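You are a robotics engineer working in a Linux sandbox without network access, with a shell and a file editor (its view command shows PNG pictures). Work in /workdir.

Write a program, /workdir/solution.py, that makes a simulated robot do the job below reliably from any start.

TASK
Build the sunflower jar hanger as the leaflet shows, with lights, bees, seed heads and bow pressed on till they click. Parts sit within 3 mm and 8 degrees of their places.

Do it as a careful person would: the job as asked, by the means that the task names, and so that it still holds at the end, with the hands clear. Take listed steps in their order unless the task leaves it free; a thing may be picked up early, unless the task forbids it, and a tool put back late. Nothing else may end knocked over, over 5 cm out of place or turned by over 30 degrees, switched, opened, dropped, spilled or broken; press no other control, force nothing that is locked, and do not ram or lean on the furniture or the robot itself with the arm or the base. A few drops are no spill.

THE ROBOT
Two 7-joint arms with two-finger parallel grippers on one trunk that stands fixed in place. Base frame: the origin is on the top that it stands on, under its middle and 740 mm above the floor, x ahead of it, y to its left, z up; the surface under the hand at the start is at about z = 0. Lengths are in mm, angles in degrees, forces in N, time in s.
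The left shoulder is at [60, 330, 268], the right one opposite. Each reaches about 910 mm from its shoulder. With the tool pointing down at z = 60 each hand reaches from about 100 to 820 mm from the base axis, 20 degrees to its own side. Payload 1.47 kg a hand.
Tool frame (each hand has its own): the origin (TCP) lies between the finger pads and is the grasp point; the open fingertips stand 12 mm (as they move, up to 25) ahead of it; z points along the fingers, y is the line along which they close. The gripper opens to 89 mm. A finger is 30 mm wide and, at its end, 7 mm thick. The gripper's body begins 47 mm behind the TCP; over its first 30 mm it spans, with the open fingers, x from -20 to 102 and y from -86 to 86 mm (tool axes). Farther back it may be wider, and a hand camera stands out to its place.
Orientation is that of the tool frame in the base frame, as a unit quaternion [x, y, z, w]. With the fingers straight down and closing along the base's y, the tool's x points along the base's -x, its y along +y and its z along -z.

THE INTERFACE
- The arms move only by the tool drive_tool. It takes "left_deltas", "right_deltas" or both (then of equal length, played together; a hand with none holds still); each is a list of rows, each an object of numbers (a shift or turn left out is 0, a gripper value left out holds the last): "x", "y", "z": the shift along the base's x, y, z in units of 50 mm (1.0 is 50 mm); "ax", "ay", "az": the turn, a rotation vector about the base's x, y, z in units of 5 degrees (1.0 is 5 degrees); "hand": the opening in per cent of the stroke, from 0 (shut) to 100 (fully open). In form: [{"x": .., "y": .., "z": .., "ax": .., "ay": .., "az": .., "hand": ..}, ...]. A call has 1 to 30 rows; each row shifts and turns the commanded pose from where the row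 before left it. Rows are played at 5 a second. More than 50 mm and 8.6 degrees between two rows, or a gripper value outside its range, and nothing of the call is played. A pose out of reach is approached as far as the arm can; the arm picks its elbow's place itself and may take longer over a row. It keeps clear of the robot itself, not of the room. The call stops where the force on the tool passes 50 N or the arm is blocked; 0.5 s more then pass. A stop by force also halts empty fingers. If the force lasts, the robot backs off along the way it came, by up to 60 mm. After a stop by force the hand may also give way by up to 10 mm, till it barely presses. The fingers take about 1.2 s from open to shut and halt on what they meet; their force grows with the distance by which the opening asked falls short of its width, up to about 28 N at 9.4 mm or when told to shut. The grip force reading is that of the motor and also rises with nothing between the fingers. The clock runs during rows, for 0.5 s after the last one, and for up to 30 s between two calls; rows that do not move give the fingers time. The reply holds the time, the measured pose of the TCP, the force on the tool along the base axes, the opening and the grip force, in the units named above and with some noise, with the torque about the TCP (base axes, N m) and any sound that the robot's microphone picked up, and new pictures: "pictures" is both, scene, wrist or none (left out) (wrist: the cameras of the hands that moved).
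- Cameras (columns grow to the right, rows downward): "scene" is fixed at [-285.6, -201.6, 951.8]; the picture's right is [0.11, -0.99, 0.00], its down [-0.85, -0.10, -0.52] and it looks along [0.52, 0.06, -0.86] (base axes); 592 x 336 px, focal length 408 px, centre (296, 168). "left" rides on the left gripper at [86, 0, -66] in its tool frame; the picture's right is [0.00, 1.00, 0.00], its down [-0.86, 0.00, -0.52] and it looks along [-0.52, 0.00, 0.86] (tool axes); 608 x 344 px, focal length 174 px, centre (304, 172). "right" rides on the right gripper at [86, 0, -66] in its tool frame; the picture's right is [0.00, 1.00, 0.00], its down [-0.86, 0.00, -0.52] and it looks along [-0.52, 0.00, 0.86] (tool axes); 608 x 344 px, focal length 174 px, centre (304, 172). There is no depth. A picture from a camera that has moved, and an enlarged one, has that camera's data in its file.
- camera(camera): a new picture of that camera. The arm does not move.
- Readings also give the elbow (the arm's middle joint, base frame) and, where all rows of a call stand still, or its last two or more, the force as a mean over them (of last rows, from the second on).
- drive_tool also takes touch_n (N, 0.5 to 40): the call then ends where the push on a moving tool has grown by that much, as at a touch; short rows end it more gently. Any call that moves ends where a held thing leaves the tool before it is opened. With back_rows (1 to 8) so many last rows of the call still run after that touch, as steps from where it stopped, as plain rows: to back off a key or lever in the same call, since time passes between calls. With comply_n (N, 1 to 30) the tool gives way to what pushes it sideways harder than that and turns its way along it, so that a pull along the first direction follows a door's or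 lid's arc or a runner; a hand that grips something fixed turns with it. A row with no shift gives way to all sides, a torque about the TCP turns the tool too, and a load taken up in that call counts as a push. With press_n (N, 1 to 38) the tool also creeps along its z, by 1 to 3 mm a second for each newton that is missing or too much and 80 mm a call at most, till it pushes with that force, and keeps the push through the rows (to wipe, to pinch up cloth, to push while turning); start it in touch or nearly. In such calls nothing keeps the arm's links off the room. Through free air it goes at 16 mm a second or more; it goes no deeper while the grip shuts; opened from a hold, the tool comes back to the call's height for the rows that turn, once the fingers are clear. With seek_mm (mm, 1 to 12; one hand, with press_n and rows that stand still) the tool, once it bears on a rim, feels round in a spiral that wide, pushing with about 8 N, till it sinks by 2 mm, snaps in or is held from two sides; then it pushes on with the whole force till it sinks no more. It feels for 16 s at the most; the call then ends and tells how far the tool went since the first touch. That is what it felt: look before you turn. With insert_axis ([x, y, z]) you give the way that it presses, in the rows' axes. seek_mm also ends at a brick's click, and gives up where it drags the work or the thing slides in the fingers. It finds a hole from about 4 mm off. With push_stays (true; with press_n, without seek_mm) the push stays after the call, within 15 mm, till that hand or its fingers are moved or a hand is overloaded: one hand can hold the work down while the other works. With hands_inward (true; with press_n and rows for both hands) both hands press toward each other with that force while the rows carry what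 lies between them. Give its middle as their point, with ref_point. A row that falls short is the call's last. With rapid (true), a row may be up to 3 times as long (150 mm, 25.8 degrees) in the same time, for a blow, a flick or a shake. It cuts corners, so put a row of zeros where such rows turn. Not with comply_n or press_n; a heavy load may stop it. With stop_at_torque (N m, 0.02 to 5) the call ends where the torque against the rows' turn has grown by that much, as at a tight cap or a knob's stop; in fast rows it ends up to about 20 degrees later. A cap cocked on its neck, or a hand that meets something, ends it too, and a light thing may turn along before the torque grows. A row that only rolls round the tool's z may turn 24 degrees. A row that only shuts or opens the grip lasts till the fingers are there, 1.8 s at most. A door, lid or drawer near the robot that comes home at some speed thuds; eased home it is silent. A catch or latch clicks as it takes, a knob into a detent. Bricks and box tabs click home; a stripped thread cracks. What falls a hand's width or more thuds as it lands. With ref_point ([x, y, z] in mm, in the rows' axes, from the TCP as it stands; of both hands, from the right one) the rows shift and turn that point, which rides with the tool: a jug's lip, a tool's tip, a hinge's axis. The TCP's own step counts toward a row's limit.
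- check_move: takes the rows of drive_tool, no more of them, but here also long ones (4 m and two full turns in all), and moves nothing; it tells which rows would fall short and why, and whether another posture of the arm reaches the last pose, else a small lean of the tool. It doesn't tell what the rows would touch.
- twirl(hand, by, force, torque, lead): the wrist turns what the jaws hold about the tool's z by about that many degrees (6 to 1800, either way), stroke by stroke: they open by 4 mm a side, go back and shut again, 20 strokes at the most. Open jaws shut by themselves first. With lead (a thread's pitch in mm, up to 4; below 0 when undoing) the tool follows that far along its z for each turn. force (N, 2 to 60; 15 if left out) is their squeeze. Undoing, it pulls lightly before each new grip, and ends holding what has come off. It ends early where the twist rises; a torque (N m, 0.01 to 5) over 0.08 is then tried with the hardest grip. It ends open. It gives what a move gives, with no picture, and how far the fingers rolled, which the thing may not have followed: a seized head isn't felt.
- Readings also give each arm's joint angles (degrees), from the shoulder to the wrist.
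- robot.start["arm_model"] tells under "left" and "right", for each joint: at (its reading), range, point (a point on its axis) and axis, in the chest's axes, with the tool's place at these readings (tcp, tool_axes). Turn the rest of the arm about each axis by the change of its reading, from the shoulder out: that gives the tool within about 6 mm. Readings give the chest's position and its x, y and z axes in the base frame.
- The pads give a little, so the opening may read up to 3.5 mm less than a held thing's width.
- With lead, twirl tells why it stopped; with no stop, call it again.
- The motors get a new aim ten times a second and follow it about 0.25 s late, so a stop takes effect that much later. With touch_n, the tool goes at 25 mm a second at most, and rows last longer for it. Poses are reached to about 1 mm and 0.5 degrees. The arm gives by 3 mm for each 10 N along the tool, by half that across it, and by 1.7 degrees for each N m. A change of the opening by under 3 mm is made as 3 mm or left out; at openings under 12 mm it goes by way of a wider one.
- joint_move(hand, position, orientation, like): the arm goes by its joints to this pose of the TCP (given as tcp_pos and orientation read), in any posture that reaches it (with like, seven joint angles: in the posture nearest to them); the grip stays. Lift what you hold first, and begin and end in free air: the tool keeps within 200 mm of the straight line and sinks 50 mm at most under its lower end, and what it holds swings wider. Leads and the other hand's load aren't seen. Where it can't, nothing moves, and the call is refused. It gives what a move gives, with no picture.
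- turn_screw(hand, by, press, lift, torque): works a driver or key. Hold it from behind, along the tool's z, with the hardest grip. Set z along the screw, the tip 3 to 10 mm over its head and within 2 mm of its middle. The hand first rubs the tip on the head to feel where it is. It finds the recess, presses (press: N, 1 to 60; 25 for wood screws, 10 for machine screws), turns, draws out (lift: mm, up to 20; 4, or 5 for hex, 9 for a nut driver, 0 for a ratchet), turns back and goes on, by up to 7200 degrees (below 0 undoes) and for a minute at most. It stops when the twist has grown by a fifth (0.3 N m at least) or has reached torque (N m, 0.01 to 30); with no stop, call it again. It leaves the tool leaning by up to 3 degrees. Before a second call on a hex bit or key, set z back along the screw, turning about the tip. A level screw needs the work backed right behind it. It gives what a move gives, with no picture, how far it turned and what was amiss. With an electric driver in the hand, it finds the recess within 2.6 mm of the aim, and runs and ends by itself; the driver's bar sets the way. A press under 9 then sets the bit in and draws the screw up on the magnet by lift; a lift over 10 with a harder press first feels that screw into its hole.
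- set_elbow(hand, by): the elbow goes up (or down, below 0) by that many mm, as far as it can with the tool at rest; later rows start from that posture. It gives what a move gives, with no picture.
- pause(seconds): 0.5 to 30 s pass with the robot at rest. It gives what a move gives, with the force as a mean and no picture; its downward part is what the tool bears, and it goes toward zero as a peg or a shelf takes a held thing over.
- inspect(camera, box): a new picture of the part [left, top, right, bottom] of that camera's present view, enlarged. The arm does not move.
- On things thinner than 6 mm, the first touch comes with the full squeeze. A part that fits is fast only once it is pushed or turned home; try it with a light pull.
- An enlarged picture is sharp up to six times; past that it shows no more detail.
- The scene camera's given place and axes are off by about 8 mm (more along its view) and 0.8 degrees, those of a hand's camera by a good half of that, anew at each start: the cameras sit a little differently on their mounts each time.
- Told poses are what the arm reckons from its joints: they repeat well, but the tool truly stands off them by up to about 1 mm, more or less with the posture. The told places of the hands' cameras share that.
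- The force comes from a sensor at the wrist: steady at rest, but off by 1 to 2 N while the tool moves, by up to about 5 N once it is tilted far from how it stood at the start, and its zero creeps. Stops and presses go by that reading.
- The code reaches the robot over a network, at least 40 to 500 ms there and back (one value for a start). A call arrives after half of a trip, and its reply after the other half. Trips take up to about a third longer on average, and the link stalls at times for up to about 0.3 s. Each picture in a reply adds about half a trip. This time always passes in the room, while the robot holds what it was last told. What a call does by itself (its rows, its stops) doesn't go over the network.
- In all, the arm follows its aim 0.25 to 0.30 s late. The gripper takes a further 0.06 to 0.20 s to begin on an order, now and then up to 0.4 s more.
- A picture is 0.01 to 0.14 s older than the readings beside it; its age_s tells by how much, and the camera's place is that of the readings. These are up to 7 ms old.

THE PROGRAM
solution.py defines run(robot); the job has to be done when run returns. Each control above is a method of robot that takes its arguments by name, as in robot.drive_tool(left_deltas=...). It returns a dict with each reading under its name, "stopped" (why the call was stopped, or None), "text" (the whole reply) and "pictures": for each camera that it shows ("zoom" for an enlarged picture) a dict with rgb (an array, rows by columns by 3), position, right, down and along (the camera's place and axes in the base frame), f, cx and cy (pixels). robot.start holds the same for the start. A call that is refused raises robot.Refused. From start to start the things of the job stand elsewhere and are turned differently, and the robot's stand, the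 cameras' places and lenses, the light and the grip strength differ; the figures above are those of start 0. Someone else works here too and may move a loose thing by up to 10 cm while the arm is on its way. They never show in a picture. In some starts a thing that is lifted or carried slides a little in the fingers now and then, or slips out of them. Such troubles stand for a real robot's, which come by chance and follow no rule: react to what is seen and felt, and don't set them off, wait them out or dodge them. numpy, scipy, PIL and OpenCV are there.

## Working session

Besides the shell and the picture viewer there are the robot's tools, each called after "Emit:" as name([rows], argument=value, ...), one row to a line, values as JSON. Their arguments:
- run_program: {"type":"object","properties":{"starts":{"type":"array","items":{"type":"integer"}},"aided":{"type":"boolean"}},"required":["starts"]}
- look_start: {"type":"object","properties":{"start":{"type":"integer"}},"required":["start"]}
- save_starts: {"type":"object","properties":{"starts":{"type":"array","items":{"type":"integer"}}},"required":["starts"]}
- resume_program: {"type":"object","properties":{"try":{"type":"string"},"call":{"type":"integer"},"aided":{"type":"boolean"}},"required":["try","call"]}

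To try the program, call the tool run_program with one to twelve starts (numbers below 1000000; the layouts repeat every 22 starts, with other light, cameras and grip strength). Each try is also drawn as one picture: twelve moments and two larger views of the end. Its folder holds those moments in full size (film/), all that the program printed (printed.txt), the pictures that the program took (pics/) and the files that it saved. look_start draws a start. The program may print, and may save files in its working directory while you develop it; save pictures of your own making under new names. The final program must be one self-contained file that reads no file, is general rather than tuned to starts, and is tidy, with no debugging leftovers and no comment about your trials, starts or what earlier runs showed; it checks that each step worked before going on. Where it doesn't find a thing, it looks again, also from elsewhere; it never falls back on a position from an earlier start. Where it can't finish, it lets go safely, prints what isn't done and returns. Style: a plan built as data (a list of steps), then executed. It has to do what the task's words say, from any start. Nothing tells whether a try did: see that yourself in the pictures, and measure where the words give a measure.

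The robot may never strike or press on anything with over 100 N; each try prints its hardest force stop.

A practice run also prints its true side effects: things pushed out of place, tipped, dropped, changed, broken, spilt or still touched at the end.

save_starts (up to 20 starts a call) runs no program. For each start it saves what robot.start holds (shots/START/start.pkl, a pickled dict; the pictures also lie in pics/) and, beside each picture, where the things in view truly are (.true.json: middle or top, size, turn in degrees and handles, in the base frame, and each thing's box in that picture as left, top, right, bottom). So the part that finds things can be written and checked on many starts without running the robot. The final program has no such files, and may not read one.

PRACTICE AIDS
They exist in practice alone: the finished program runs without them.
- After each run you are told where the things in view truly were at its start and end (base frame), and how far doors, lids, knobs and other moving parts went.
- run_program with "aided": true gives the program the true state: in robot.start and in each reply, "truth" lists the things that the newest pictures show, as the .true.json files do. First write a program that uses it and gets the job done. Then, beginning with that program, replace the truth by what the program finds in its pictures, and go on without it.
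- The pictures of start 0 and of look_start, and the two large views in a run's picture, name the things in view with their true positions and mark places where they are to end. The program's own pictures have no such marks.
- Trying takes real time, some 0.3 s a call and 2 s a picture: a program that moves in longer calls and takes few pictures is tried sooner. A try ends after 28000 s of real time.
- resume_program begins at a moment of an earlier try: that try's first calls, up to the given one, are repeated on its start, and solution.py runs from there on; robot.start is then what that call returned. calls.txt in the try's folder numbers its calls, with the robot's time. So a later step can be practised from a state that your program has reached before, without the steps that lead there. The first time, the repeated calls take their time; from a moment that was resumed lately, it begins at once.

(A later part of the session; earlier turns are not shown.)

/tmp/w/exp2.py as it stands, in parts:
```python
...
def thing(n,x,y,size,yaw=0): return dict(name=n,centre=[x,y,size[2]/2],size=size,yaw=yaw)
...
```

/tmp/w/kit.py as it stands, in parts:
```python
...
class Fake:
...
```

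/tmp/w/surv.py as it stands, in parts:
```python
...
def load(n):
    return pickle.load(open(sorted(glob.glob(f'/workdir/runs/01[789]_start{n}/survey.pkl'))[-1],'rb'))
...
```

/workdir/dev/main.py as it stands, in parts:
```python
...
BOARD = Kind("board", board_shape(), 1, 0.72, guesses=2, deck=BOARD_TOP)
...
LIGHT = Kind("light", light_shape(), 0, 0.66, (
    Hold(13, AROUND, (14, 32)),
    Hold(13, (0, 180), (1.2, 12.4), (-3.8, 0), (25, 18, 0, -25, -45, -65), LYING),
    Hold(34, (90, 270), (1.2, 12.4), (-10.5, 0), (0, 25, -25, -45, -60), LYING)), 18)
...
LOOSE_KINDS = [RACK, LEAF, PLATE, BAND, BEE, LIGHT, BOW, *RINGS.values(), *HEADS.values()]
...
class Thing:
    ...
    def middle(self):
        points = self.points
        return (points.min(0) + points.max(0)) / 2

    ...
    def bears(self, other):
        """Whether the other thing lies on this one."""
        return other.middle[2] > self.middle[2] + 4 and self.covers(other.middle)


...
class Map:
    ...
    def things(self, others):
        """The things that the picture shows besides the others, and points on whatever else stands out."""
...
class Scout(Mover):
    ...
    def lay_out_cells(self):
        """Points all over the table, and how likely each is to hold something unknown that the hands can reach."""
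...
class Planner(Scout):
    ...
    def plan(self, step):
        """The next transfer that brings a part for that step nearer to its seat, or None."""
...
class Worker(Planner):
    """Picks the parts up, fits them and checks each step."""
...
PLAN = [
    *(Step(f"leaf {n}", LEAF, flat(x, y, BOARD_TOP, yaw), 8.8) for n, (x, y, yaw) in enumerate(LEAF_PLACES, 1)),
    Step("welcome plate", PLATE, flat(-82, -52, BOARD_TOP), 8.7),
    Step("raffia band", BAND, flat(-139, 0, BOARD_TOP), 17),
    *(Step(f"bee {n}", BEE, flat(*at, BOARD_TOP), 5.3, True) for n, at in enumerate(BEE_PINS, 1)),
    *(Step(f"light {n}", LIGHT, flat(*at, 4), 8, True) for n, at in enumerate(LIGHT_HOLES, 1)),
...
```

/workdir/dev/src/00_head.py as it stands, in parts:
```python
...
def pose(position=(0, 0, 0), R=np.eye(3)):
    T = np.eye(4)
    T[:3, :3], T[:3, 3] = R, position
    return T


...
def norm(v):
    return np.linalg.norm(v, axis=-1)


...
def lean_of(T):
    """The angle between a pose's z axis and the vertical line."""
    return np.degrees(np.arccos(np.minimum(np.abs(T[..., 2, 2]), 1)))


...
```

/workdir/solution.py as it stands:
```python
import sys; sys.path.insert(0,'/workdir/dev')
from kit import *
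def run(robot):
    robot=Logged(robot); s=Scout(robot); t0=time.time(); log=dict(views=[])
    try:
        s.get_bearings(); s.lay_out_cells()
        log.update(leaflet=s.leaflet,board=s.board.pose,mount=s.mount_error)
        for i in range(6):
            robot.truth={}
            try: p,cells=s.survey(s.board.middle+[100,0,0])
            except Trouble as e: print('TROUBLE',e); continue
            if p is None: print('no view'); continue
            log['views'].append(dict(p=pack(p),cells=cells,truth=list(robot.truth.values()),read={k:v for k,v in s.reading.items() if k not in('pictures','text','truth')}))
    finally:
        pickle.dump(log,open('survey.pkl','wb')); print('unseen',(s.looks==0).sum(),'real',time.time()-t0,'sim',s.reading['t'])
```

```bash
cd /workdir/dev/src; cat 75_scout.py 80_planner.py
```

```text
class Scout(Mover):
    """Knows where things are, and looks for them."""

    def __init__(self, robot):
        super().__init__(robot)
        self.board, self.things, self.clutter = None, [], np.zeros((0, 3))
        self.done, self.views = [], []
        self.cells = self.doubt = self.seen = None

    @property
    def fitted(self):
        return [Thing(step.kind, self.board.pose @ step.seat) for step in self.done]

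    def obstacles(self, without):
        """Points on all but these things; the board and whatever bears them count as a little lower than they are."""
        clouds = [self.clutter + [0, 0, 6]]
        for thing in [self.board, *self.fitted, *self.things] if self.board else []:
            if thing not in without:
                bears = thing is self.board or any(thing.bears(other) for other in without)
                clouds.append(thing.cloud - 3 * bears * UP)
        return np.vstack(clouds)

    def get_bearings(self):
        """Find the leaflet and the board, turning the hands if need be, and calibrate both cameras."""
        pictures = [self.picture(data, name) for name, data in self.robot.start["pictures"].items()]
        for turn in (40, -80, None):
            self.leaflet = find_leaflet(pictures)
            poses, share = max((rough_boards(p) for p in pictures), key=lambda found: found[1])
            if self.leaflet is not None and share > 0.15:
                break
            if turn is None:
                raise Trouble("the leaflet and the board can't be found")
            for hand in HANDS:
                self.shift(hand, [0, 0, 30, 0, 0, turn], touch_n=10)
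                pictures.append(self.look(hand))
        self.board = Thing(BOARD, poses[0])
        views = [view for hand in sorted(HANDS, key=lambda hand: -norm(SHOULDER[hand] - self.board.middle))
                 for view in self.calibrate(hand)]
        self.leaflet = find_leaflet(views, self.leaflet)
        self.lay_out_cells()

    def calibrate(self, hand):
        """Find how the camera sits on its mount, from views of the board from several sides; returns these."""
        wholes, views, yaws = [], [], list(range(0, 360, 20))
        for along, slopes in ((0, (25, 10, 40)), (100, (10, 25)), (-100, (35, 20)), (0, (5, 20))) * 2:
            aim = apply(self.board.pose, [along, 0, BOARD_TOP])
            try:
                if len(views) == 4 or not (self.view(hand, aim, 240, slopes, yaws or AROUND)
                                           or self.view(hand, aim, 280, (10, 30, 45))):
                    continue
            except Trouble:
                continue
            wholes.append(self.look(hand))
            if not views:
                self.find_board(wholes[0])
            views.append(self.enlarge(wholes[-1], self.board.points, 8, 4, 2))
            yaws = [yaw for yaw in yaws if abs(wrap(yaw - yaw_of(self.tool(hand)) - 180)) > 55]
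        start = self.board.pose

        def place(x, picture):
            return picture.camera @ inverse(twist(x[:6])) @ inverse(picture.camera) @ start @ flat(*x[6:])

        x, found = fit(views, BOARD.shape, place, [5, 5, 5, 0.6, 0.6, 0.6, 20, 20, 0.02, 5], (12, 6, 3, 1.5, 0.7, 0.7))
        if found < 0.6 * BOARD.clear:
            raise Trouble(f"the {hand} camera can't be calibrated on the board")
        self.mount_error[hand], self.board.pose = twist(x[:6]), start @ flat(*x[6:])
        self.calibrated.add(hand)
        return [replace(whole, camera=whole.camera @ self.mount_error[hand]) for whole in wholes]

    def find_board(self, whole):
        """Look for the board all over the picture."""
        guesses = [refine([whole], Thing(BOARD, T), [10, 10, 5, 1, 1, 4], (12, 6, 3, 1.5))
                   for T in [*rough_boards(whole)[0], self.board.pose]]
        self.board.pose = levelled(max(guesses, key=lambda guess: guess[1])[0].pose)

    def sight_board(self, whole, near, covered=()):
        """Measure the board anew, most closely round a point."""
        whole = replace(whole, hidden=whole.hidden.copy())
        for thing in [*self.fitted, *covered]:
            whole.hide(thing.points)
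        pictures = [whole, self.enlarge(whole, near[None], 70, 3)]
        for reaches in ((3, 1.5, 0.7), (6, 3, 1.5, 0.7)):
            board, quality = refine(pictures, Thing(BOARD, levelled(self.board.pose)), [3, 3, 1, 0.1, 0.1, 1], reaches)
            if quality > GOOD:
                self.board.pose = board.pose
                return
            self.find_board(whole)
        raise Trouble("the board can't be made out")

    def on_table(self, points):
        """Whether the points lie over the table, and not behind the leaflet."""
        x, y, _ = np.moveaxis(apply(inverse(self.leaflet), points), -1, 0)
        behind = (x > -3) & (np.abs(y) < LEAFLET_SIZE[0] / 2 + 5)
        return (x > TABLE[0][0] + 10) & (x < TABLE[0][1] - 10) & (np.abs(y) < TABLE[1][1] - 10) & ~behind

    def lay_out_cells(self):
        """Points all over the table, and how likely each is to hold something unknown that the hands can reach."""
        (x0, x1), (y0, y1) = TABLE
        self.cells = apply(self.leaflet, level(np.mgrid[x0:x1 + 30:30, y0:y1 + 30:30].reshape(2, -1).T, 0))
        reach = np.min([norm(self.cells[:, :2] - SHOULDER[hand][:2]) for hand in HANDS], 0)
        taken = (norm(self.cells[:, None] - FIXED_BALLS[:, :3]) < FIXED_BALLS[:, 3] + 10).any(1)
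        self.doubt = (self.on_table(self.cells) & ~taken) * np.clip((900 - reach) / 150, 0, 1)
        self.seen = np.zeros(len(self.cells), bool)

    def take_stock(self, whole, middle, radius, tiles=1, slant=2.0, covered=()):
        """Bring what is known up to date, within that radius of the middle."""
        def of_interest(points):
            rays = points - whole.camera[:3, 3]
            return (self.on_table(points) & (norm(rays[..., :2]) < -slant * rays[..., 2])
                    & (norm(points[..., :2] - middle[:2]) < radius))

        whole = replace(whole, hidden=whole.hidden.copy())
        half, length = LEAFLET_SIZE[0] / 2 + 4, LEAFLET_SIZE[1] + 4
        whole.hide(apply(self.leaflet, on_leaflet(np.array([-half, half, half, -half]), np.array([0, 0, length, length]))))
        for thing in covered:
            whole.hide(apply(thing.pose, box(thing.kind.shape.points.min(0), thing.kind.shape.points.max(0), 2)))
        area = level(np.mgrid[-radius:radius:25j, -radius:radius:25j].reshape(2, -1).T + middle[:2], 6)
        area = area[of_interest(area) & whole.shows(whole.project(area))]
        if not len(area):
            return
        picture = self.enlarge(whole, area, radius / 12, 4, tiles)
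        top = Map(picture, area[:, :2].min(0) - radius / 12, area[:, :2].max(0) + radius / 12, 1.0, of_interest)
        kept = [thing for thing in self.things if top.sees(thing.cloud).mean() < 0.7]
        found, unknown = top.things([self.board, *self.fitted, *kept])
        self.things = kept + found
        self.clutter = np.vstack([self.clutter[~top.sees(self.clutter)], unknown])
        for thing in self.things:
            self.clutter = self.clutter[cKDTree(thing.cloud[:, :2]).query(self.clutter[:, :2])[0] > 8]
        seen = top.sees(self.cells + [0, 0, 6])
        whole_cell = np.all([top.sees(self.cells + [x, y, 6]) for x in (-20, 20) for y in (-20, 20)], 0)
        self.seen |= seen
        self.doubt *= np.where(whole_cell, 0.04, np.where(seen, 0.4, 1.0))
        if len(unknown):
            self.suspect(unknown[::10], 25, 0.5)

    def suspect(self, points, spread, doubt):
        """Note that something unknown may lie round these points."""
        distance = cKDTree(np.reshape(points, (-1, 3))[:, :2]).query(self.cells[:, :2])[0]
        self.doubt = np.maximum(self.doubt, doubt * np.exp(-(distance / spread) ** 2) * (self.doubt > 0))

    def survey(self):
        """Look at the table where something unknown is likeliest, from another side than before."""
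        want = self.doubt / (1 + (norm(self.cells - self.board.middle) / 500) ** 2)
        target = self.cells[np.argmax(np.exp(-(norm(self.cells[:, None] - self.cells) / 170) ** 2) @ want * want ** 0.3)]
        self.doubt *= 1 - 0.6 * np.exp(-(norm(self.cells - target) / 60) ** 2)
        before = [yaw for place, yaw in self.views if norm(place - target) < 130][-3:]
        yaws = [yaw for yaw in AROUND if all(abs(wrap(yaw - other)) > 40 for other in before)]
        for height, some in ((370, yaws), (260, yaws), (370, AROUND)):
            for hand in sorted(HANDS, key=lambda hand: abs(norm(SHOULDER[hand] - target) - 450) + 150 * (hand in self.parked)):
                if self.view(hand, target, height, (0, 15, 30, 45), some):
                    self.views.append((target, yaw_of(self.tool(hand)) + 180))
                    return self.take_stock(self.look(hand), target, 1.2 * height, 4, 1.25)
# ---------------------------------------------------------------- planning how to move a part

@dataclass(eq=False)
class Step:
    name: str
    kind: Kind
    seat: np.ndarray  # the part's place on the board
    entry: float  # how far over its seat it first meets the board's pin or hole
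    clicks: bool = False


@dataclass(eq=False)
class Transfer:
    """One pick and place."""
    thing: Thing
    hand: str
    hold: Hold
    tool: np.ndarray  # in the thing's frame
    opening: float
    posture: np.ndarray  # in which the hand stands over the thing
    cost: float
    spot: np.ndarray = None  # the pose in which the thing is set down, unless it goes to its seat
    troubles: int = 0


class Planner(Scout):
    """Chooses the part, the hand and the grip, and where to set a part down in between."""

    def costs(self, space, poses, tools, per_degree=1 / 15):
        """What it takes to grip a thing in each pose (rows) at each tool pose (columns), and the postures over it."""
        tools = np.asarray(poses)[:, None] @ tools
        costs, postures = space.reach(tools, self.joints(space.hand))
        return costs + per_degree * lean_of(tools), postures

    def grips(self, thing, without=()):
        """The ways in which the hands can take the thing where it lies, the easiest first."""
        if any(thing.bears(other) for other in self.things if other not in without):
            return []
        ways = []
        for hand in HANDS:
            for hold in (hold for hold in thing.kind.holds if hold.rest is thing.rest):
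                left = np.arange(len(hold.tools))
                for spare, penalty in ((12, 0.0), (7, 1.5)):
                    space = self.space_for(hand, hold.width + spare, (thing, *without))
                    costs, postures = (a[0] for a in self.costs(space, [thing.pose], hold.tools[left]))
                    ways += [Transfer(thing, hand, hold, tool, hold.width + spare, q, cost + penalty + 0.4 * (hand in self.parked))
                             for tool, q, cost in zip(hold.tools[left], postures, costs) if np.isfinite(cost)]
                    left = left[np.isinf(costs)]
                    if not len(left):
                        break
        return sorted(ways, key=lambda way: way.cost)

    def seat_costs(self, step, hand, tools, without):
        """What it takes to bring the part to its seat with each of these grips."""
        space = self.space_for(hand, step.kind.holds[0].width + 8, without)
        return self.costs(space, step.kind.alike(self.board.pose @ step.seat), tools)[0].min(0)

    def spots(self, thing):
        """Free places on the table, those with room round them and on the way to the board first."""
        taken = np.vstack([self.obstacles((thing,))[::4], self.cells[~self.seen | (self.doubt == 0)]])
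        room = cKDTree(taken[:, :2]).query(self.cells[:, :2])[0] - max(thing.kind.shape.radius, 20)
        cost = (norm(self.cells - thing.middle) + norm(self.cells - self.board.middle)) / 300 + np.maximum(70 - room, 0) / 15
        chosen = []
        for k in np.argsort(cost):
            if room[k] > 15 and len(chosen) < 30 and all(norm(self.cells[k] - other) > 55 for other, _ in chosen):
                chosen.append((self.cells[k], cost[k]))
        return chosen

    def by_way_of_table(self, ways, rest, step=None):
        """The best of these ways to set their thing down in that rest; with a step, so that it can go on to its seat."""
        tools = np.array([rest @ way.tool for way in ways]).reshape(-1, 4, 4)
        possible = (tools[:, 2, 2] < -0.25) & (apply(tools, box((-15, 0, 20), (15, 0, 25)))[..., 2].min(1, initial=1) > -3)
        ways = [way for way, good in zip(ways, possible) if good]
        ways = [way for hand in HANDS for way in [way for way in ways if way.hand == hand][:4]]
        if not ways:
            return None
        thing, last = ways[0].thing, ways[0].thing.kind.holds[0]
        spaces = [self.space_for(way.hand, way.hold.width + 12, (thing,)) for way in ways]
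        onward = []
        for hand in HANDS if step else ():
            costs = self.seat_costs(step, hand, last.tools, (thing,))
            best = np.argsort(costs)[:min(4, np.isfinite(costs).sum())]
            onward += [(self.space_for(hand, last.width + 12, (thing,)), last.tools[best], costs[best])] * (len(best) > 0)
        found = []
        for spot, spot_cost in self.spots(thing):
            poses = np.array([flat(*spot, yaw) @ rest for yaw in AROUND])
            after = np.min([(self.costs(space, poses, tools)[0] + costs).min(1) for space, tools, costs in onward]
                           + [np.full(len(poses), np.inf if step else 0.0)], 0)
            if np.isinf(after.min()):
                continue
            totals = np.array([way.cost + spot_cost + after + self.costs(space, poses, way.tool[None], 1 / 40)[0][:, 0]
                               for way, space in zip(ways, spaces)])
            k, turn = np.unravel_index(np.argmin(totals), totals.shape)
            if np.isfinite(totals[k, turn]):
                found.append(replace(ways[k], cost=totals[k, turn], spot=poses[turn]))
            if len(found) == 4:
                break
        return min(found, key=lambda way: way.cost, default=None)

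    def aside(self, ways):
        """The best of these ways to put their thing out of the way, upright if that can be."""
        return self.by_way_of_table(ways, UPRIGHT) or (self.by_way_of_table(ways, ways[0].hold.rest) if ways else None)

    def plan(self, step):
        """The next transfer that brings a part for that step nearer to its seat, or None."""
        seated = Thing(step.kind, self.board.pose @ step.seat)
        near_seat = cKDTree(seated.cloud[:, :2])
        for other in self.things:
            if other.kind is not step.kind and near_seat.query(other.cloud[:, :2])[0].min() < 3:
                return self.aside(self.grips(other))
        parts = {thing: self.grips(thing) for thing in self.things if thing.kind is step.kind}
        direct = []
        for hand in HANDS:
            for thing in parts:
                ways = [way for way in parts[thing] if way.hand == hand and way.hold.rest is UPRIGHT]
                costs = self.seat_costs(step, hand, np.array([way.tool for way in ways]), (thing,)) if ways else ()
                direct += [replace(way, cost=way.cost + cost) for way, cost in zip(ways, costs) if np.isfinite(cost)]
        if direct:
            return min(direct, key=lambda way: way.cost)
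        free = sorted((ways for ways in parts.values() if ways), key=lambda ways: ways[0].cost)
        for ways in free:
            transfer = self.by_way_of_table(ways, UPRIGHT, step)
            if transfer:
                return transfer
        for ways in free:
            transfer = self.aside(ways)
            if transfer:
                return transfer
        for thing in parts:
            for other in sorted(self.things, key=lambda other: norm(other.middle - thing.middle))[1:4]:
                transfer = self.grips(thing, (other,)) and self.aside(self.grips(other))
                if transfer:
                    return transfer
        return None
```

```bash
cd /workdir/dev/src; cat 90_worker.py 95_run.py; cat ../kit.py ../surv.py ../build.py ../t_det3.py
```

```text
# ---------------------------------------------------------------- doing the work

# Offsets (along and across the jaws) at which a part that won't go on is tried in turn.
NUDGES = [(0, 0), (0, 0), (1.2, 0), (-1.2, 0), (0, 1.2), (0, -1.2), (2.4, 0), (-2.4, 0)]


class Worker(Planner):
    """Picks the parts up, fits them and checks each step."""

    def __init__(self, robot):
        super().__init__(robot)
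        self.held = None

    def load(self, hand):
        if self.held and self.held.hand == hand:
            cloud = self.held.thing.kind.shape.cloud
            cloud = cloud[np.unique(np.round(cloud / 12), axis=0, return_index=True)[1]]
            return np.c_[apply(inverse(self.held.tool), cloud), np.full(len(cloud), 5.0)]

    def open_wide(self, hand, width):
        """Open the fingers so that the camera sees past them, as far as there is room."""
        for opening in (max(width + 20, 64), width + 20):
            if self.space_for(hand, opening).hand_gap(self.tool(hand)[None])[0] > 0:
                return self.grip(hand, opening)

    def lower(self, hand, goal, force, step=1.5, beyond=2.0):
        """Go straight down till something is touched; returns how high the tool then stands over the goal."""
        self.shift(hand, [0, 0, goal[2, 3] - beyond - self.tool(hand)[2, 3]], step=step, touch_n=force, rest=2)
        return self.tool(hand)[2, 3] - goal[2, 3]

    def pick(self, transfer):
        """Take a last look at the thing from close by, then grip and lift it."""
        hand, hold, name = transfer.hand, transfer.hold, transfer.thing.kind.name
        self.park(OTHER[hand])
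        self.travel(hand, transfer.posture)
        self.open_wide(hand, hold.width)
        expected = transfer.thing
        self.take_stock(self.look(hand), expected.middle, expected.kind.shape.radius + 55)
        planned = expected.pose @ transfer.tool
        options = [(thing, T) for thing in self.things if thing.kind is expected.kind and thing is not expected
                   for T in thing.kind.alike(thing.pose) if np.all(np.less(apart(T @ transfer.tool, planned), 20))]
        if not options:
            self.things = [thing for thing in self.things if thing is not expected]
            self.suspect(expected.middle, 90, 1.5)
            raise Trouble(f"the {name} isn't where it was")
        thing, T = min(options, key=lambda option: sum(apart(option[1] @ transfer.tool, planned)))
        goal = T @ transfer.tool
        way_down = np.array([raised(goal, by) for by in (0, 10, 20, 35)])
        if (any(thing.bears(other) for other in self.things)
                or self.space_for(hand, transfer.opening, (thing,)).hand_gap(way_down).min() < -0.8):
            raise Trouble(f"there is no room for the fingers round the {name}")
        self.grip(hand, transfer.opening)
        self.move(hand, raised(goal, 22), rest=2)
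        self.move(hand, raised(goal, 5), step=8, touch_n=4, rest=2)
        stopped = self.move(hand, goal, step=2, touch_n=4, rest=1)
        if apart(self.tool(hand), goal)[0] > 2.5:
            raise Trouble(f"the fingers can't get down beside the {name}")
        if stopped:
            self.shift(hand, [0, 0, 1])
        if abs(self.grip(hand, hold.shut) - hold.width + 2) > 5:
            self.grip(hand, transfer.opening)
            raise Trouble(f"the fingers didn't close on the {name}")
        self.things.remove(thing)
        self.held = replace(transfer, thing=thing, tool=inverse(T) @ self.tool(hand))
        self.held.tool[:3, 3] -= self.held.tool[:3, 1] * ((self.held.tool[:3, 3] - transfer.tool[:3, 3]) @ self.held.tool[:3, 1])
        self.shift(hand, [0, 0, HOVER], step=15)

    def sight_held(self, whole):
        """Measure how the part sits in the fingers; returns it."""
        held, tool = self.held, self.tool(self.held.hand)
        guess = Thing(held.thing.kind, tool @ inverse(held.tool))
        opening = self.opening(held.hand)
        if opening < held.hold.width - 7:
            raise Dropped(f"the {guess.kind.name} is no longer in the fingers")
        squash = min(opening / 18.5, 1.0) if held.hold.shut else 1.0
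        picture = self.enlarge(whole, guess.points, 10)
        thing, quality = refine([picture], guess, [2, 2, 1, 2, 2, 2], (3, 1.5, 0.7), squash)
        if quality < GOOD + 0.1:
            slid = [Thing(guess.kind, tool @ twist([x, 0, z, 0, pitch, 0]) @ inverse(held.tool))
                    for x, z in ((0, 0), (-6, 0), (6, 0), (0, 5)) for pitch in (0, -12, 12)]
            thing, quality = max([(thing, quality + 0.05)] + [
                refine([picture], start, [4, 4, 4, 6, 6, 4], (5, 3, 1.5, 0.7), squash) for start in slid], key=lambda found: found[1])
        if quality < 0.55:
            raise Trouble(f"the {guess.kind.name} can't be made out in the fingers")
        held.tool = inverse(thing.pose) @ tool
        return thing

    def carry(self, poses):
        """Bring the held part over the easiest of these poses; returns its number."""
        held = self.held
        costs, postures = self.costs(self.space_for(held.hand, held.hold.width + 8), raised(np.array(poses), 2), held.tool[None])
        if np.isinf(costs.min()):
            raise Trouble(f"the {held.thing.kind.name} can't be brought to its place in this grip")
        self.travel(held.hand, postures[np.argmin(costs), 0])
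        return np.argmin(costs)

    def release(self, *spares):
        held = self.held
        self.held = None
        for spare in spares:
            self.grip(held.hand, held.hold.width + spare)
        self.shift(held.hand, [0, 0, HOVER], step=15)

    def set_down(self):
        """Put the held part on its free spot of the table."""
        held, hand = self.held, self.held.hand
        self.carry([held.spot])
        whole = self.look(hand)
        thing, placed = self.sight_held(whole), Thing(held.thing.kind, held.spot)
        self.take_stock(whole, placed.middle, 120, covered=[thing])
        goal = held.spot @ held.tool
        if (cKDTree(self.obstacles(())[:, :2]).query(placed.cloud[:, :2])[0].min() < 8
                or self.space_for(hand, held.hold.width + 12).hand_gap(raised(goal, 2)[None])[0] < -0.8):
            raise Trouble(f"the spot for the {thing.kind.name} isn't free")
        self.move(hand, raised(goal, 7), step=10, touch_n=5, rest=1)
        if all(self.lower(hand, goal, force, 1.2, 3) > 3 for force in (2, 4)):
            raise Trouble(f"the {thing.kind.name} can't be set down")
        self.release(9, 12)
        self.things.append(placed)

    def insert(self, step):
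        """Lower the held part onto its pin or into its hole, and let go once it is there."""
        held, hand = self.held, self.held.hand
        seats = step.kind.alike(step.seat)
        seat = seats[self.carry(self.board.pose @ seats)]
        for nudge in NUDGES:
            self.move(hand, raised(self.board.pose @ seat @ held.tool, step.entry + 12), step=15, touch_n=8)
            whole = self.look(hand)
            self.sight_board(whole, apply(self.board.pose, seat[:3, 3]), [self.sight_held(whole)])
            goal = self.board.pose @ seat @ held.tool
            goal[:2, 3] += turned(np.array(nudge, float), yaw_of(goal))
            if apart(self.tool(hand), raised(goal, step.entry + 12))[0] > 25:
                raise Trouble("the board has moved")
            for height in (6, 2.5):
                self.move(hand, raised(goal, step.entry + height), step=4, rest=2)
            left = self.lower(hand, goal, 4)
            if 3 < left < step.entry - 8:
                left = self.lower(hand, goal, 8)
            if left < min(step.entry - 2.2, 4):
                thing = self.sight_held(self.look(hand))
                distance, angle = off_seat(thing, self.board.pose @ seat)
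                if distance < 4 and angle < 6:
                    return self.release(8)
            self.shift(hand, [0, 0, step.entry + 6 - left], step=8)
        held.troubles += 1
        raise Trouble(f"the {step.kind.name} won't go on")

    def press(self, step, hand):
        """Push the part home with the shut fingertips; returns how far it went down."""
        top = apply(self.board.pose @ step.seat, [0, 0, step.kind.shape.height])
        tools = np.array([pose(top + fingertip(0) * UP, downward(yaw_of(self.tool(hand)) + yaw)) for yaw in AROUND])
        options = [(cost + 2 * (arm != hand), arm, tool, q) for arm in HANDS
                   for cost, q, tool in zip(*self.space_for(arm, 0).reach(tools, self.joints(arm), 45), tools)]
        cost, hand, goal, q = min(options, key=lambda option: option[0])
        if np.isinf(cost):
            raise Trouble(f"no hand can press on the {step.kind.name}")
        if np.abs(q - self.joints(hand)).max() > 20:
            self.park(OTHER[hand])
            self.travel(hand, q)
        self.grip(hand, 0)
        self.move(hand, raised(goal, 8), step=15, touch_n=8, rest=1)
        before = self.lower(hand, goal, 3, 1.2, 4)
        clicks = self.clicks
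        self.shift(hand, [], rest=8, press_n=38, comply_n=3)
        for _ in range(4):
            if self.clicks > clicks or abs(self.force(hand)[2]) > 45:
                break
            self.shift(hand, [0, 0, -0.9], rest=2)
        self.move(hand, raised(goal, before + 4), rest=1)
        after = self.lower(hand, goal, 3, 1.2, 4)
        self.shift(hand, [0, 0, HOVER - 10])
        return hand, before - after

    def check(self, step, hand):
        """Look at the part on the board; returns it if it can be made out."""
        seated = Thing(step.kind, self.board.pose @ step.seat)
        self.open_wide(hand, step.kind.holds[0].width)
        whole = self.look(hand)
        self.sight_board(whole, seated.middle, [seated])
        seated.pose = self.board.pose @ step.seat
        thing, quality = refine([self.enlarge(whole, seated.points, 12)], seated, [2, 2, 2, 3, 3, 4], (4, 2, 1, 0.7))
        return thing if quality > 0.6 else None

    def fit_part(self, step):
        """Insert the held part, press it home if it clicks, and make sure that it sits."""
        hand = self.held.hand
        self.insert(step)
        if step.clicks:
            hand, _ = self.press(step, hand)
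        thing = self.check(step, hand)
        if thing and np.all(np.less(off_seat(thing, self.board.pose @ step.seat), (2.5, 7))):
            return self.done.append(step)
        self.things += [thing] if thing else []
        self.suspect(apply(self.board.pose, step.seat[:3, 3]), 60, 2)
        raise Trouble(f"the {step.kind.name} doesn't sit right")

    def next_transfer(self, step):
        """Plan the next transfer, looking round till there is one."""
        for _ in range(14):
            transfer = self.plan(step)
            if transfer:
                return transfer
            self.survey()
        raise Trouble(f"no {step.kind.name} can be found that a hand can take")

    def recover(self, trouble):
        """Get the hands clear after trouble, and note where a lost part may lie."""
        if self.held and isinstance(trouble, Dropped):
            self.suspect(self.tool(self.held.hand)[:3, 3], 120, 3)
            self.held = None
            self.call("pause", seconds=2)
        for hand in HANDS:
            self.rise(hand)
        if self.held:
            self.held.troubles += 1

    def carry_out(self, step):
        """Do one step of the plan, trying again after trouble."""
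        troubles, transfers = 0, 0
        while step not in self.done:
            try:
                if not self.held:
                    transfers += 1
                    self.pick(self.next_transfer(step))
                if self.held.troubles > (self.held.spot is None):
                    self.held = self.aside([self.held]) or self.held
                if self.held.spot is None:
                    self.fit_part(step)
                else:
                    self.set_down()
            except Trouble as trouble:
                print(f"{step.name}: {trouble}")
                troubles += 1
                self.recover(trouble)
            if step not in self.done and (troubles > 9 or transfers > 15):
                raise Trouble(f"the {step.name} can't be fitted")


def off_seat(thing, seat):
    """How far, and by what angle, a thing lies from its seat."""
    if not thing.kind.turns:
        return norm(thing.pose[:3, 3] - seat[:3, 3]), lean_of(inverse(seat) @ thing.pose)
    distances, angles = apart(thing.kind.alike(seat), thing.pose)
    return distances[0], angles.min()
# ---------------------------------------------------------------- the job, in the leaflet's order

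PLAN = [
    *(Step(f"leaf {n}", LEAF, flat(x, y, BOARD_TOP, yaw), 8.8) for n, (x, y, yaw) in enumerate(LEAF_PLACES, 1)),
    Step("welcome plate", PLATE, flat(-82, -52, BOARD_TOP), 8.7),
    Step("raffia band", BAND, flat(-139, 0, BOARD_TOP), 17),
    *(Step(f"bee {n}", BEE, flat(*at, BOARD_TOP), 5.3, True) for n, at in enumerate(BEE_PINS, 1)),
    *(Step(f"light {n}", LIGHT, flat(*at, 4), 8, True) for n, at in enumerate(LIGHT_HOLES, 1)),
    *(Step(f"{size} orange ring", RINGS[size, "orange"], flat(*at, 22), 31) for size, at in POSTS.items()),
    *(Step(f"{size} yellow ring", RINGS[size, "yellow"], flat(*at, 34, 180 / 14), 19) for size, at in POSTS.items()),
    *(Step(HEADS[size].name, HEADS[size], flat(*at, 46), 7, True) for size, at in POSTS.items()),
    Step("bow", BOW, flat(*BAND_PINS[0], 23), 6, True),
]


def run(robot):
    worker = Worker(robot)
    try:
        worker.get_bearings()
        for step in PLAN:
            worker.carry_out(step)
    except Trouble as trouble:
        print(f"Stopped: {trouble}.")
    for hand in HANDS:
        worker.rise(hand)
        worker.park(hand)
    missing = [step.name for step in PLAN if step not in worker.done]
    print("Not done: " + ", ".join(missing) if missing else "The jar hanger is built.")
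import sys,pickle,time,glob,os; sys.path.insert(0,'/workdir/dev')
from main import *
import truthall
from mont import mont
np.set_printoptions(suppress=True,linewidth=200,precision=2)
def pack(p):
    return dict(jpg=cv2.imencode('.jpg',p.rgb,[cv2.IMWRITE_JPEG_QUALITY,96,cv2.IMWRITE_JPEG_SAMPLING_FACTOR,cv2.IMWRITE_JPEG_SAMPLING_FACTOR_444])[1],hid=cv2.imencode('.png',p.hidden)[1],camera=p.camera,f=p.f,centre=p.centre,hand=p.hand,tool=p.tool,opening=p.opening,white=p.white)
def unpack(d):
    return Picture(cv2.imdecode(d['jpg'],1),d['camera'],d['f'],d['centre'],d['hand'],d['tool'],d['opening'],d['white'],cv2.imdecode(d['hid'],0))
def overlay(p,things,scale=1,margin=10,crop=True):
    q=p.crop(np.vstack([t.points for t in things]),margin,1e9) if crop else p
    if q is None: return np.zeros((10,10,3),np.uint8)
    im=cv2.resize(q.rgb[...,::-1],None,fx=scale,fy=scale,interpolation=cv2.INTER_CUBIC if scale>=1 else cv2.INTER_AREA)
    for t in things:
        for a in edges(q,t.kind.shape,t.pose,2.5)[1]: cv2.circle(im,tuple(np.int32(((a+0.5)*scale-0.5)*16)),10,(255,0,255),-1,cv2.LINE_AA,4)
    return im
class Fake:
    Refused=Exception
    def __init__(s,n): s.start=pickle.load(open(f'/workdir/shots/{n}/start.pkl','rb'))
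class Logged:
    "wraps the robot: writes every call to log.txt"
    def __init__(s,robot): s.r=robot; s.start=robot.start; s.Refused=robot.Refused; s.f=open('log.txt','w'); s.n=0; s.truth={}
    def __getattr__(s,name):
        def f(**k):
            short={a:(np.round(b,1).tolist() if a in('position','like') else (len(b),{x:round(y,3) for x,y in b[0].items() if y}) if 'deltas' in a else b) for a,b in k.items() if a!='orientation'}
            try: r=getattr(s.r,name)(**k)
            except s.Refused as e: print('REFUSED',name,short,e,file=s.f,flush=True); raise
            s.n+=1; h=k.get('hand') or ('left' if 'left_deltas' in k else 'right' if 'right_deltas' in k else None)
            print(s.n,r.get('t'),name,short,*([r[h+'_tcp_pos'],'q',r[h+'_joint angles'],'F',r[h+'_wrist_force'],'w',r[h+'_grip_width']] if h else []),(r.get('stopped') or '')[:70],r.get('heard',''),file=s.f,flush=True)
            if name in('camera','inspect'):
                for t in r.get('truth',[]): s.truth[(t['name'],*t.get('centre',[]))]=t
            return r
        return f
from kit import *
def load(n):
    return pickle.load(open(sorted(glob.glob(f'/workdir/runs/01[789]_start{n}/survey.pkl'))[-1],'rb'))
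NAMES={'wooden leaf':'leaf','peg light':'light','resin bee':'bee','raffia band':'band','welcome plate':'plate','jar shaped board':'board','light holder':'rack'}
def tname(t):
    n=t['name']; return NAMES.get(n,n.replace(' petal','').replace('checked ','').replace('gingham ',''))
import glob,sys,shutil
s='\n\n'.join(open(f).read().rstrip('\n')+'\n' for f in sorted(glob.glob('/workdir/dev/src/*.py')))
open('/workdir/dev/main.py','w').write(s)
if 'final' in sys.argv: open('/workdir/solution.py','w').write(s)
from surv import *
import collections
D=sum((pickle.load(open(f,'rb')) for f in sys.argv[1:]),[])
K={k.name:k for k in LOOSE_KINDS}
Q=collections.defaultdict(list); ims=[]
for d in D:
    for name,P in d['things']:
        rec=[r for r in d['log'] if np.allclose(r[1],P)][0]; Q[name].append((rec[4],d['n'],d['i'],P,rec))
for name,v in Q.items():
    v.sort(key=lambda a:a[0]); print('%-18s'%name,len(v),[(round(float(a[0]),2),a[1],a[2]) for a in v[:7]],'med %.2f'%np.median([a[0] for a in v]))
for name,cnt in (('bow',8),('large orange ring',4),('rack',2),('brown seed head',2)):
    for q,n,i,P,rec in Q[name][:cnt]:
        p=unpack(load(n)['views'][i]['p']); im=overlay(p,[Thing(K[name],P)],1.3,12); im=cv2.resize(im,None,fx=240/max(im.shape),fy=240/max(im.shape)); cv2.putText(im,'%d/%d q%.2f s%.2f'%(n,i,q,rec[3]),(2,12),0,0.45,(0,0,255),1); ims.append(im)
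cv2.imwrite('../v/a.png',mont(ims,6))
```

```bash
mkdir -p /tmp/v; cd /tmp/w; ls -la /tmp/d*.pkl; python3 t_det3.py /tmp/d1.pkl /tmp/d2.pkl; cat /tmp/w/t_det.py
```

```text
-rw-r--r-- 1 agent agent   98351 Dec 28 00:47 /tmp/d0.pkl
-rw-r--r-- 1 agent agent 1174662 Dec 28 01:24 /tmp/d1.pkl
-rw-r--r-- 1 agent agent  801740 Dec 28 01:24 /tmp/d2.pkl
large orange ring  52 [(0.73, 10, 3), (0.74, 5, 3), (0.78, 4, 4), (0.79, 11, 3), (0.81, 1, 4), (0.81, 15, 3), (0.88, 0, 0)] med 0.99
band               61 [(0.84, 7, 1), (0.87, 13, 4), (0.87, 10, 2), (0.88, 10, 4), (0.88, 15, 4), (0.9, 19, 4), (0.9, 17, 4)] med 1.01
small yellow ring  37 [(0.83, 20, 3), (0.92, 5, 0), (0.98, 0, 0), (0.99, 10, 1), (1.0, 17, 0), (1.01, 8, 0), (1.03, 21, 5)] med 1.08
plate              46 [(0.82, 7, 1), (0.83, 18, 1), (0.86, 18, 4), (0.87, 18, 0), (0.92, 6, 2), (0.93, 2, 2), (0.93, 6, 0)] med 1.02
leaf               161 [(0.83, 5, 3), (0.86, 5, 5), (0.86, 10, 1), (0.87, 5, 3), (0.88, 3, 1), (0.89, 0, 1), (0.89, 8, 3)] med 1.00
red seed head      51 [(0.93, 21, 4), (0.97, 2, 0), (0.99, 18, 5), (1.0, 10, 1), (1.0, 15, 0), (1.0, 19, 2), (1.0, 5, 0)] med 1.03
bee                133 [(0.83, 6, 2), (0.84, 0, 3), (0.87, 10, 5), (0.87, 10, 0), (0.88, 7, 1), (0.89, 13, 1), (0.9, 13, 1)] med 1.02
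light              232 [(0.73, 11, 0), (0.77, 10, 0), (0.79, 1, 0), (0.81, 0, 0), (0.83, 18, 0), (0.84, 7, 1), (0.84, 6, 4)] med 1.00
brown seed head    45 [(0.9, 10, 0), (0.9, 10, 3), (0.92, 0, 4), (0.93, 5, 0), (0.94, 10, 1), (0.94, 5, 5), (0.96, 5, 2)] med 1.01
rack               53 [(0.77, 0, 3), (0.8, 1, 5), (0.83, 19, 5), (0.85, 18, 0), (0.87, 9, 1), (0.89, 9, 5), (0.89, 5, 5)] med 0.97
bow                45 [(0.83, 10, 5), (0.84, 10, 4), (0.85, 7, 4), (0.85, 8, 2), (0.87, 6, 2), (0.88, 0, 3), (0.88, 21, 0)] med 0.96
large yellow ring  46 [(0.89, 11, 3), (0.93, 20, 5), (0.93, 20, 3), (0.94, 9, 3), (0.96, 10, 1), (0.96, 20, 0), (0.97, 17, 2)] med 1.05
small orange ring  36 [(0.83, 10, 3), (0.85, 5, 3), (0.89, 10, 1), (0.9, 3, 5), (0.92, 1, 4), (0.94, 5, 2), (0.98, 0, 4)] med 1.03
from surv import *
import main
out=[]
for n in map(int,sys.argv[2:]):
    L=load(n); B=Thing(BOARD,L['board']); room=inverse(L['leaflet'])
    for i,v in enumerate(L['views']):
        p=unpack(v['p']); c=v['cells']; t0=time.time()
        def inter(P):
            q=apply(room,P); r=P-p.camera[:3,3]
            behind=(q[...,0]>-3)&(np.abs(q[...,1])<220)
            return (q[...,0]>TABLE[0][0]+25)&(q[...,0]<TABLE[0][1]-8)&(np.abs(q[...,1])<635)&~behind&(norm(r[...,:2])<-1.2*r[...,2])
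        m=Map(p,c[:,:2].min(0)-60,c[:,:2].max(0)+60,1.0,inter)
        main.LOG.clear(); th,unk=m.things([B])
        print(n,i,'%.1fs'%(time.time()-t0),len(th),len(unk),flush=True)
        out.append(dict(n=n,i=i,things=[(t.kind.name,t.pose) for t in th],unk=unk,log=[(a,t.pose,*r) for a,t,*r in main.LOG]))
        im=np.clip(m.colours[...,::-1]*150,0,255).astype(np.uint8); im[m.seen==0]//=3
        for t in th:
            for a in edges(m.top,t.kind.shape,t.pose,2.5)[1]: cv2.circle(im,tuple(np.int32(a*16)),8,(255,0,255),-1,cv2.LINE_AA,4)
            cv2.putText(im,t.kind.name,tuple(np.int32(m.top.project(t.middle)+[10,-20])),0,0.4,(255,0,0),1)
        for a in m.top.project(unk): cv2.circle(im,tuple(np.int32(a)),1,(0,0,255),-1)
        cv2.imwrite(f'/workdir/v/det/{n}_{i}.png',im)
pickle.dump(out,open(sys.argv[1],'wb'))
```

```bash
cd /workdir/dev; python3 build.py
cat > t_plan.py <<'E'
from surv import *
K={k.name:k for k in LOOSE_KINDS}
D=sum((pickle.load(open(f,'rb')) for f in ('/workdir/dev/d1.pkl','/workdir/dev/d2.pkl')),[])
def world(n):
    L=load(n); w=Worker(Fake(n)); w.leaflet=L['leaflet']; w.board=Thing(BOARD,L['board']); w.lay_out_cells(); w.seen[:]=True
    for d in [d for d in D if d['n']==n][::-1]:
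        for name,P in d['things']:
            t=Thing(K[name],P)
            cnt=sum(o.kind is t.kind for o in w.things)
            if cnt<{'leaf':3,'bee':3,'light':5}.get(name,1) and all(norm(t.middle-o.middle)>(12 if t.kind is not o.kind else 25) or (t.bears(o) or o.bears(t)) for o in w.things): w.things.append(t)
    return w
if __name__=='__main__':
  for n in map(int,sys.argv[1:]):
    w=world(n); out=[]; t00=time.time()
    for step in PLAN:
        for k in range(4):
            t0=time.time(); tr=w.plan(step); dt=time.time()-t0
            if tr is None:
                out.append(f'!!{step.name} NONE ({[np.round(t.middle[:2]).tolist() for t in w.things if t.kind is step.kind]}) {dt:.0f}s'); w.done.append(step); break
            w.things.remove(tr.thing)
            tilt=lean_of(tr.thing.pose@tr.tool)
            if tr.spot is None:
                if tr.cost>9 or dt>5 or tilt>20: out.append(f'{step.name} {tr.hand[0]} c{tr.cost:.1f} tilt{tilt:.0f} {dt:.0f}s')
                w.done.append(step); break
            if step.kind is not LIGHT or k>0 or dt>8 or tr.thing.kind is not LIGHT: out.append(f'{step.name}: via({tr.thing.kind.name} {tr.hand[0]} c{tr.cost:.1f} tilt{tilt:.0f} {np.round(tr.thing.middle[:2])}->{np.round(tr.spot[:2,3])} {dt:.0f}s)')
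            w.things.append(Thing(tr.thing.kind,tr.spot))
        else: out.append(f'!!{step.name} LOOP'); w.done.append(step)
    print(n,'%.0fs'%(time.time()-t00),'; '.join(out),flush=True)
E
cp /tmp/d1.pkl /tmp/d2.pkl .; timeout 500 python3 t_plan.py 1
```

```text
1 8s bee 3 r c9.3 tilt28 0s; light 5: via(light l c12.8 tilt18 [481.  81.]->[491.  87.] 1s); light 5 l c5.7 tilt27 0s
```

```bash
cd /workdir/dev; export OMP_NUM_THREADS=1 OPENBLAS_NUM_THREADS=1; (timeout 550 python3 t_plan.py 0 2 3 4 5 6 7 8 9 10 11 > /tmp/p1.txt 2>&1 &  timeout 550 python3 t_plan.py 12 13 14 15 16 17 18 19 20 21 > /tmp/p2.txt 2>&1; wait); cat /tmp/p1.txt /tmp/p2.txt
```

```text
0 8s bee 3 l c6.2 tilt27 0s; light 4: via(light l c7.3 tilt18 [123. -56.]->[129. -66.] 1s); !!light 5 NONE ([]) 0s; small orange ring r c6.2 tilt28 0s; brown seed head r c6.0 tilt28 0s
2 12s welcome plate: via(light l c6.6 tilt18 [229. 128.]->[  87. -127.] 1s); light 4: via(light l c1.4 tilt0 [ 152. -177.]->[ 160. -164.] 1s); light 4: via(light l c1.4 tilt0 [ 152. -177.]->[ 160. -164.] 1s); light 4: via(light l c1.4 tilt0 [ 152. -177.]->[ 160. -164.] 1s); !!light 4 LOOP; light 5: via(light l c1.4 tilt0 [ 152. -177.]->[ 160. -164.] 1s); light 5: via(light l c1.4 tilt0 [ 152. -177.]->[ 160. -164.] 1s); light 5: via(light l c1.4 tilt0 [ 152. -177.]->[ 160. -164.] 1s); !!light 5 LOOP
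3 9s bee 2 l c6.3 tilt27 0s; bee 3 l c7.4 tilt27 0s; light 4: via(light l c7.8 tilt25 [119. -62.]->[ 127. -189.] 1s); light 5: via(light l c7.6 tilt25 [  97. -119.]->[ 127. -189.] 1s); small yellow ring r c5.7 tilt28 0s
4 14s light 4: via(light l c7.8 tilt25 [ 139. -181.]->[ 145. -171.] 1s); light 5: via(light l c8.2 tilt25 [137. -49.]->[ 145. -171.] 1s)
5 7s leaf 3 r c9.6 tilt27 0s
6 8s leaf 3 r c9.2 tilt28 0s; welcome plate: via(light r c4.1 tilt0 [558.  85.]->[170.  92.] 0s)
7 7s leaf 3 r c10.5 tilt42 0s; welcome plate: via(light l c7.6 tilt18 [515. 277.]->[625. 205.] 0s); !!bee 3 NONE ([[679.0, 88.0]]) 0s; light 5: via(light l c7.3 tilt25 [180. -34.]->[ 153. -165.] 1s)
8 7s leaf 3 r c7.1 tilt27 0s
9 7s 
10 7s bee 3 r c9.0 tilt28 0s; light 5 r c6.0 tilt28 0s
11 11s light 4: via(light l c9.0 tilt18 [524. 100.]->[530.  90.] 0s); light 5: via(light r c12.4 tilt18 [206.  79.]->[200.  -1.] 0s); light 5 l c6.0 tilt27 0s; large orange ring r c7.0 tilt27 0s
12 8s leaf 1 l c5.7 tilt28 0s; leaf 3 r c8.6 tilt28 0s; brown seed head r c6.4 tilt27 0s
13 12s leaf 3 r c12.3 tilt28 0s; light 4: via(light l c7.4 tilt18 [488.  96.]->[498. 102.] 1s); light 5: via(light l c7.2 tilt18 [547. 100.]->[528. 101.] 0s)
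14 7s leaf 2 r c6.8 tilt27 0s
15 7s large orange ring r c6.7 tilt27 0s
16 7s 
17 8s leaf 3 r c7.4 tilt28 0s; light 5: via(light r c2.9 tilt0 [253. 280.]->[297. 119.] 0s); light 5: via(light r c7.8 tilt18 [284. 111.]->[184. -15.] 1s)
18 6s !!leaf 3 NONE ([[101.0, 31.0]]) 0s; welcome plate: via(light l c8.4 tilt18 [224. 523.]->[104. 577.] 0s); bee 3 l c9.1 tilt27 0s; light 5 l c5.8 tilt28 0s
19 9s light 5: via(light l c9.8 tilt18 [508.  85.]->[519.  85.] 0s)
20 7s leaf 3 r c7.3 tilt27 0s; light 5: via(light l c7.4 tilt18 [566. 297.]->[455. -14.] 0s); large yellow ring r c6.5 tilt28 0s
21 8s leaf 3 l c6.4 tilt27 0s; light 5: via(light l c1.9 tilt0 [562. 115.]->[524.  99.] 0s); light 5: via(light l c1.8 tilt0 [532.  85.]->[508. 102.] 0s); light 5: via(light l c7.5 tilt18 [508.  85.]->[508.  74.] 1s); !!light 5 LOOP
```

```bash
cd /workdir/dev; python3 - <<'E'
from surv import *
L=load(9)
for t in L['views'][0]['truth'][:16]: print(t)
E
ls ../runs | tail -5; ls ../runs/019_start21 | head -20; cat ../solution.py | head -50
```

```text
{'name': 'jar shaped board', 'centre': [384.0, -215.0, 27.0], 'size': [338.0, 210.0, 53.0], 'yaw': -81.0, 'tilt': 0, 'foot_top_z': [0.0, 53.0]}
{'name': 'wooden leaf', 'centre': [167.0, -199.0, 5.0], 'size': [60.0, 26.0, 9.0], 'yaw': 89.0, 'tilt': 0, 'foot_top_z': [0.0, 9.0]}
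{'name': 'wooden leaf', 'centre': [298.0, -611.0, 5.0], 'size': [60.0, 26.0, 9.0], 'yaw': 147.0, 'tilt': 0, 'foot_top_z': [0.0, 9.0]}
{'name': 'wooden leaf', 'centre': [518.0, -537.0, 5.0], 'size': [60.0, 26.0, 9.0], 'yaw': -19.0, 'tilt': 0, 'foot_top_z': [0.0, 9.0]}
{'name': 'large orange petal ring', 'centre': [251.0, -755.0, 6.0], 'size': [96.0, 94.0, 12.0], 'yaw': 25.0, 'tilt': 0, 'foot_top_z': [0.0, 12.0]}
{'name': 'large yellow petal ring', 'centre': [222.0, -482.0, 6.0], 'size': [80.0, 78.0, 12.0], 'yaw': -67.0, 'tilt': 0, 'foot_top_z': [0.0, 12.0]}
{'name': 'small orange petal ring', 'centre': [623.0, -672.0, 6.0], 'size': [72.0, 70.0, 12.0], 'yaw': 179.0, 'tilt': 0, 'foot_top_z': [0.0, 12.0]}
{'name': 'small yellow petal ring', 'centre': [602.0, -492.0, 6.0], 'size': [58.0, 57.0, 12.0], 'yaw': -175.0, 'tilt': 0, 'foot_top_z': [0.0, 12.0]}
{'name': 'raffia band', 'centre': [289.0, 21.0, 6.0], 'size': [32.0, 150.0, 11.0], 'yaw': -97.0, 'tilt': 0, 'foot_top_z': [0.0, 11.0]}
{'name': 'welcome plate', 'centre': [299.0, 93.0, 5.0], 'size': [61.0, 54.0, 9.0], 'yaw': 5.0, 'tilt': 0, 'foot_top_z': [0.0, 9.0]}
{'name': 'peg light', 'centre': [182.0, 102.0, 6.0], 'size': [13.0, 13.0, 34.0], 'yaw': -137.0, 'tilt': 89, 'foot_top_z': [-2.0, 14.0]}
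{'name': 'peg light', 'centre': [229.0, 139.0, 6.0], 'size': [13.0, 13.0, 34.0], 'yaw': -145.0, 'tilt': 89, 'foot_top_z': [-2.0, 14.0]}
{'name': 'peg light', 'centre': [287.0, 323.0, 6.0], 'size': [13.0, 13.0, 34.0], 'yaw': -134.0, 'tilt': 89, 'foot_top_z': [-2.0, 14.0]}
{'name': 'peg light', 'centre': [218.0, -102.0, 6.0], 'size': [13.0, 13.0, 34.0], 'yaw': 135.0, 'tilt': 89, 'foot_top_z': [-1.0, 13.0]}
{'name': 'peg light', 'centre': [419.0, 31.0, 6.0], 'size': [13.0, 13.0, 34.0], 'yaw': 40.0, 'tilt': 89, 'foot_top_z': [-2.0, 14.0]}
{'name': 'resin bee', 'centre': [552.0, 88.0, 7.0], 'size': [32.0, 19.0, 15.0], 'yaw': 60.0, 'tilt': 0, 'foot_top_z': [0.0, 15.0]}
019_start16
019_start17
019_start19
019_start20
019_start21
calls.txt
film
film.png
log.txt
pics
printed.txt
solution.py
survey.pkl
import sys; sys.path.insert(0,'/workdir/dev')
from kit import *
def run(robot):
    robot=Logged(robot); s=Scout(robot); t0=time.time(); log=dict(views=[])
    try:
        s.get_bearings(); s.lay_out_cells()
        log.update(leaflet=s.leaflet,board=s.board.pose,mount=s.mount_error)
        for i in range(6):
            robot.truth={}
            try: p,cells=s.survey(s.board.middle+[100,0,0])
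            except Trouble as e: print('TROUBLE',e); continue
            if p is None: print('no view'); continue
            log['views'].append(dict(p=pack(p),cells=cells,truth=list(robot.truth.values()),read={k:v for k,v in s.reading.items() if k not in('pictures','text','truth')}))
    finally:
        pickle.dump(log,open('survey.pkl','wb')); print('unseen',(s.looks==0).sum(),'real',time.time()-t0,'sim',s.reading['t'])
```

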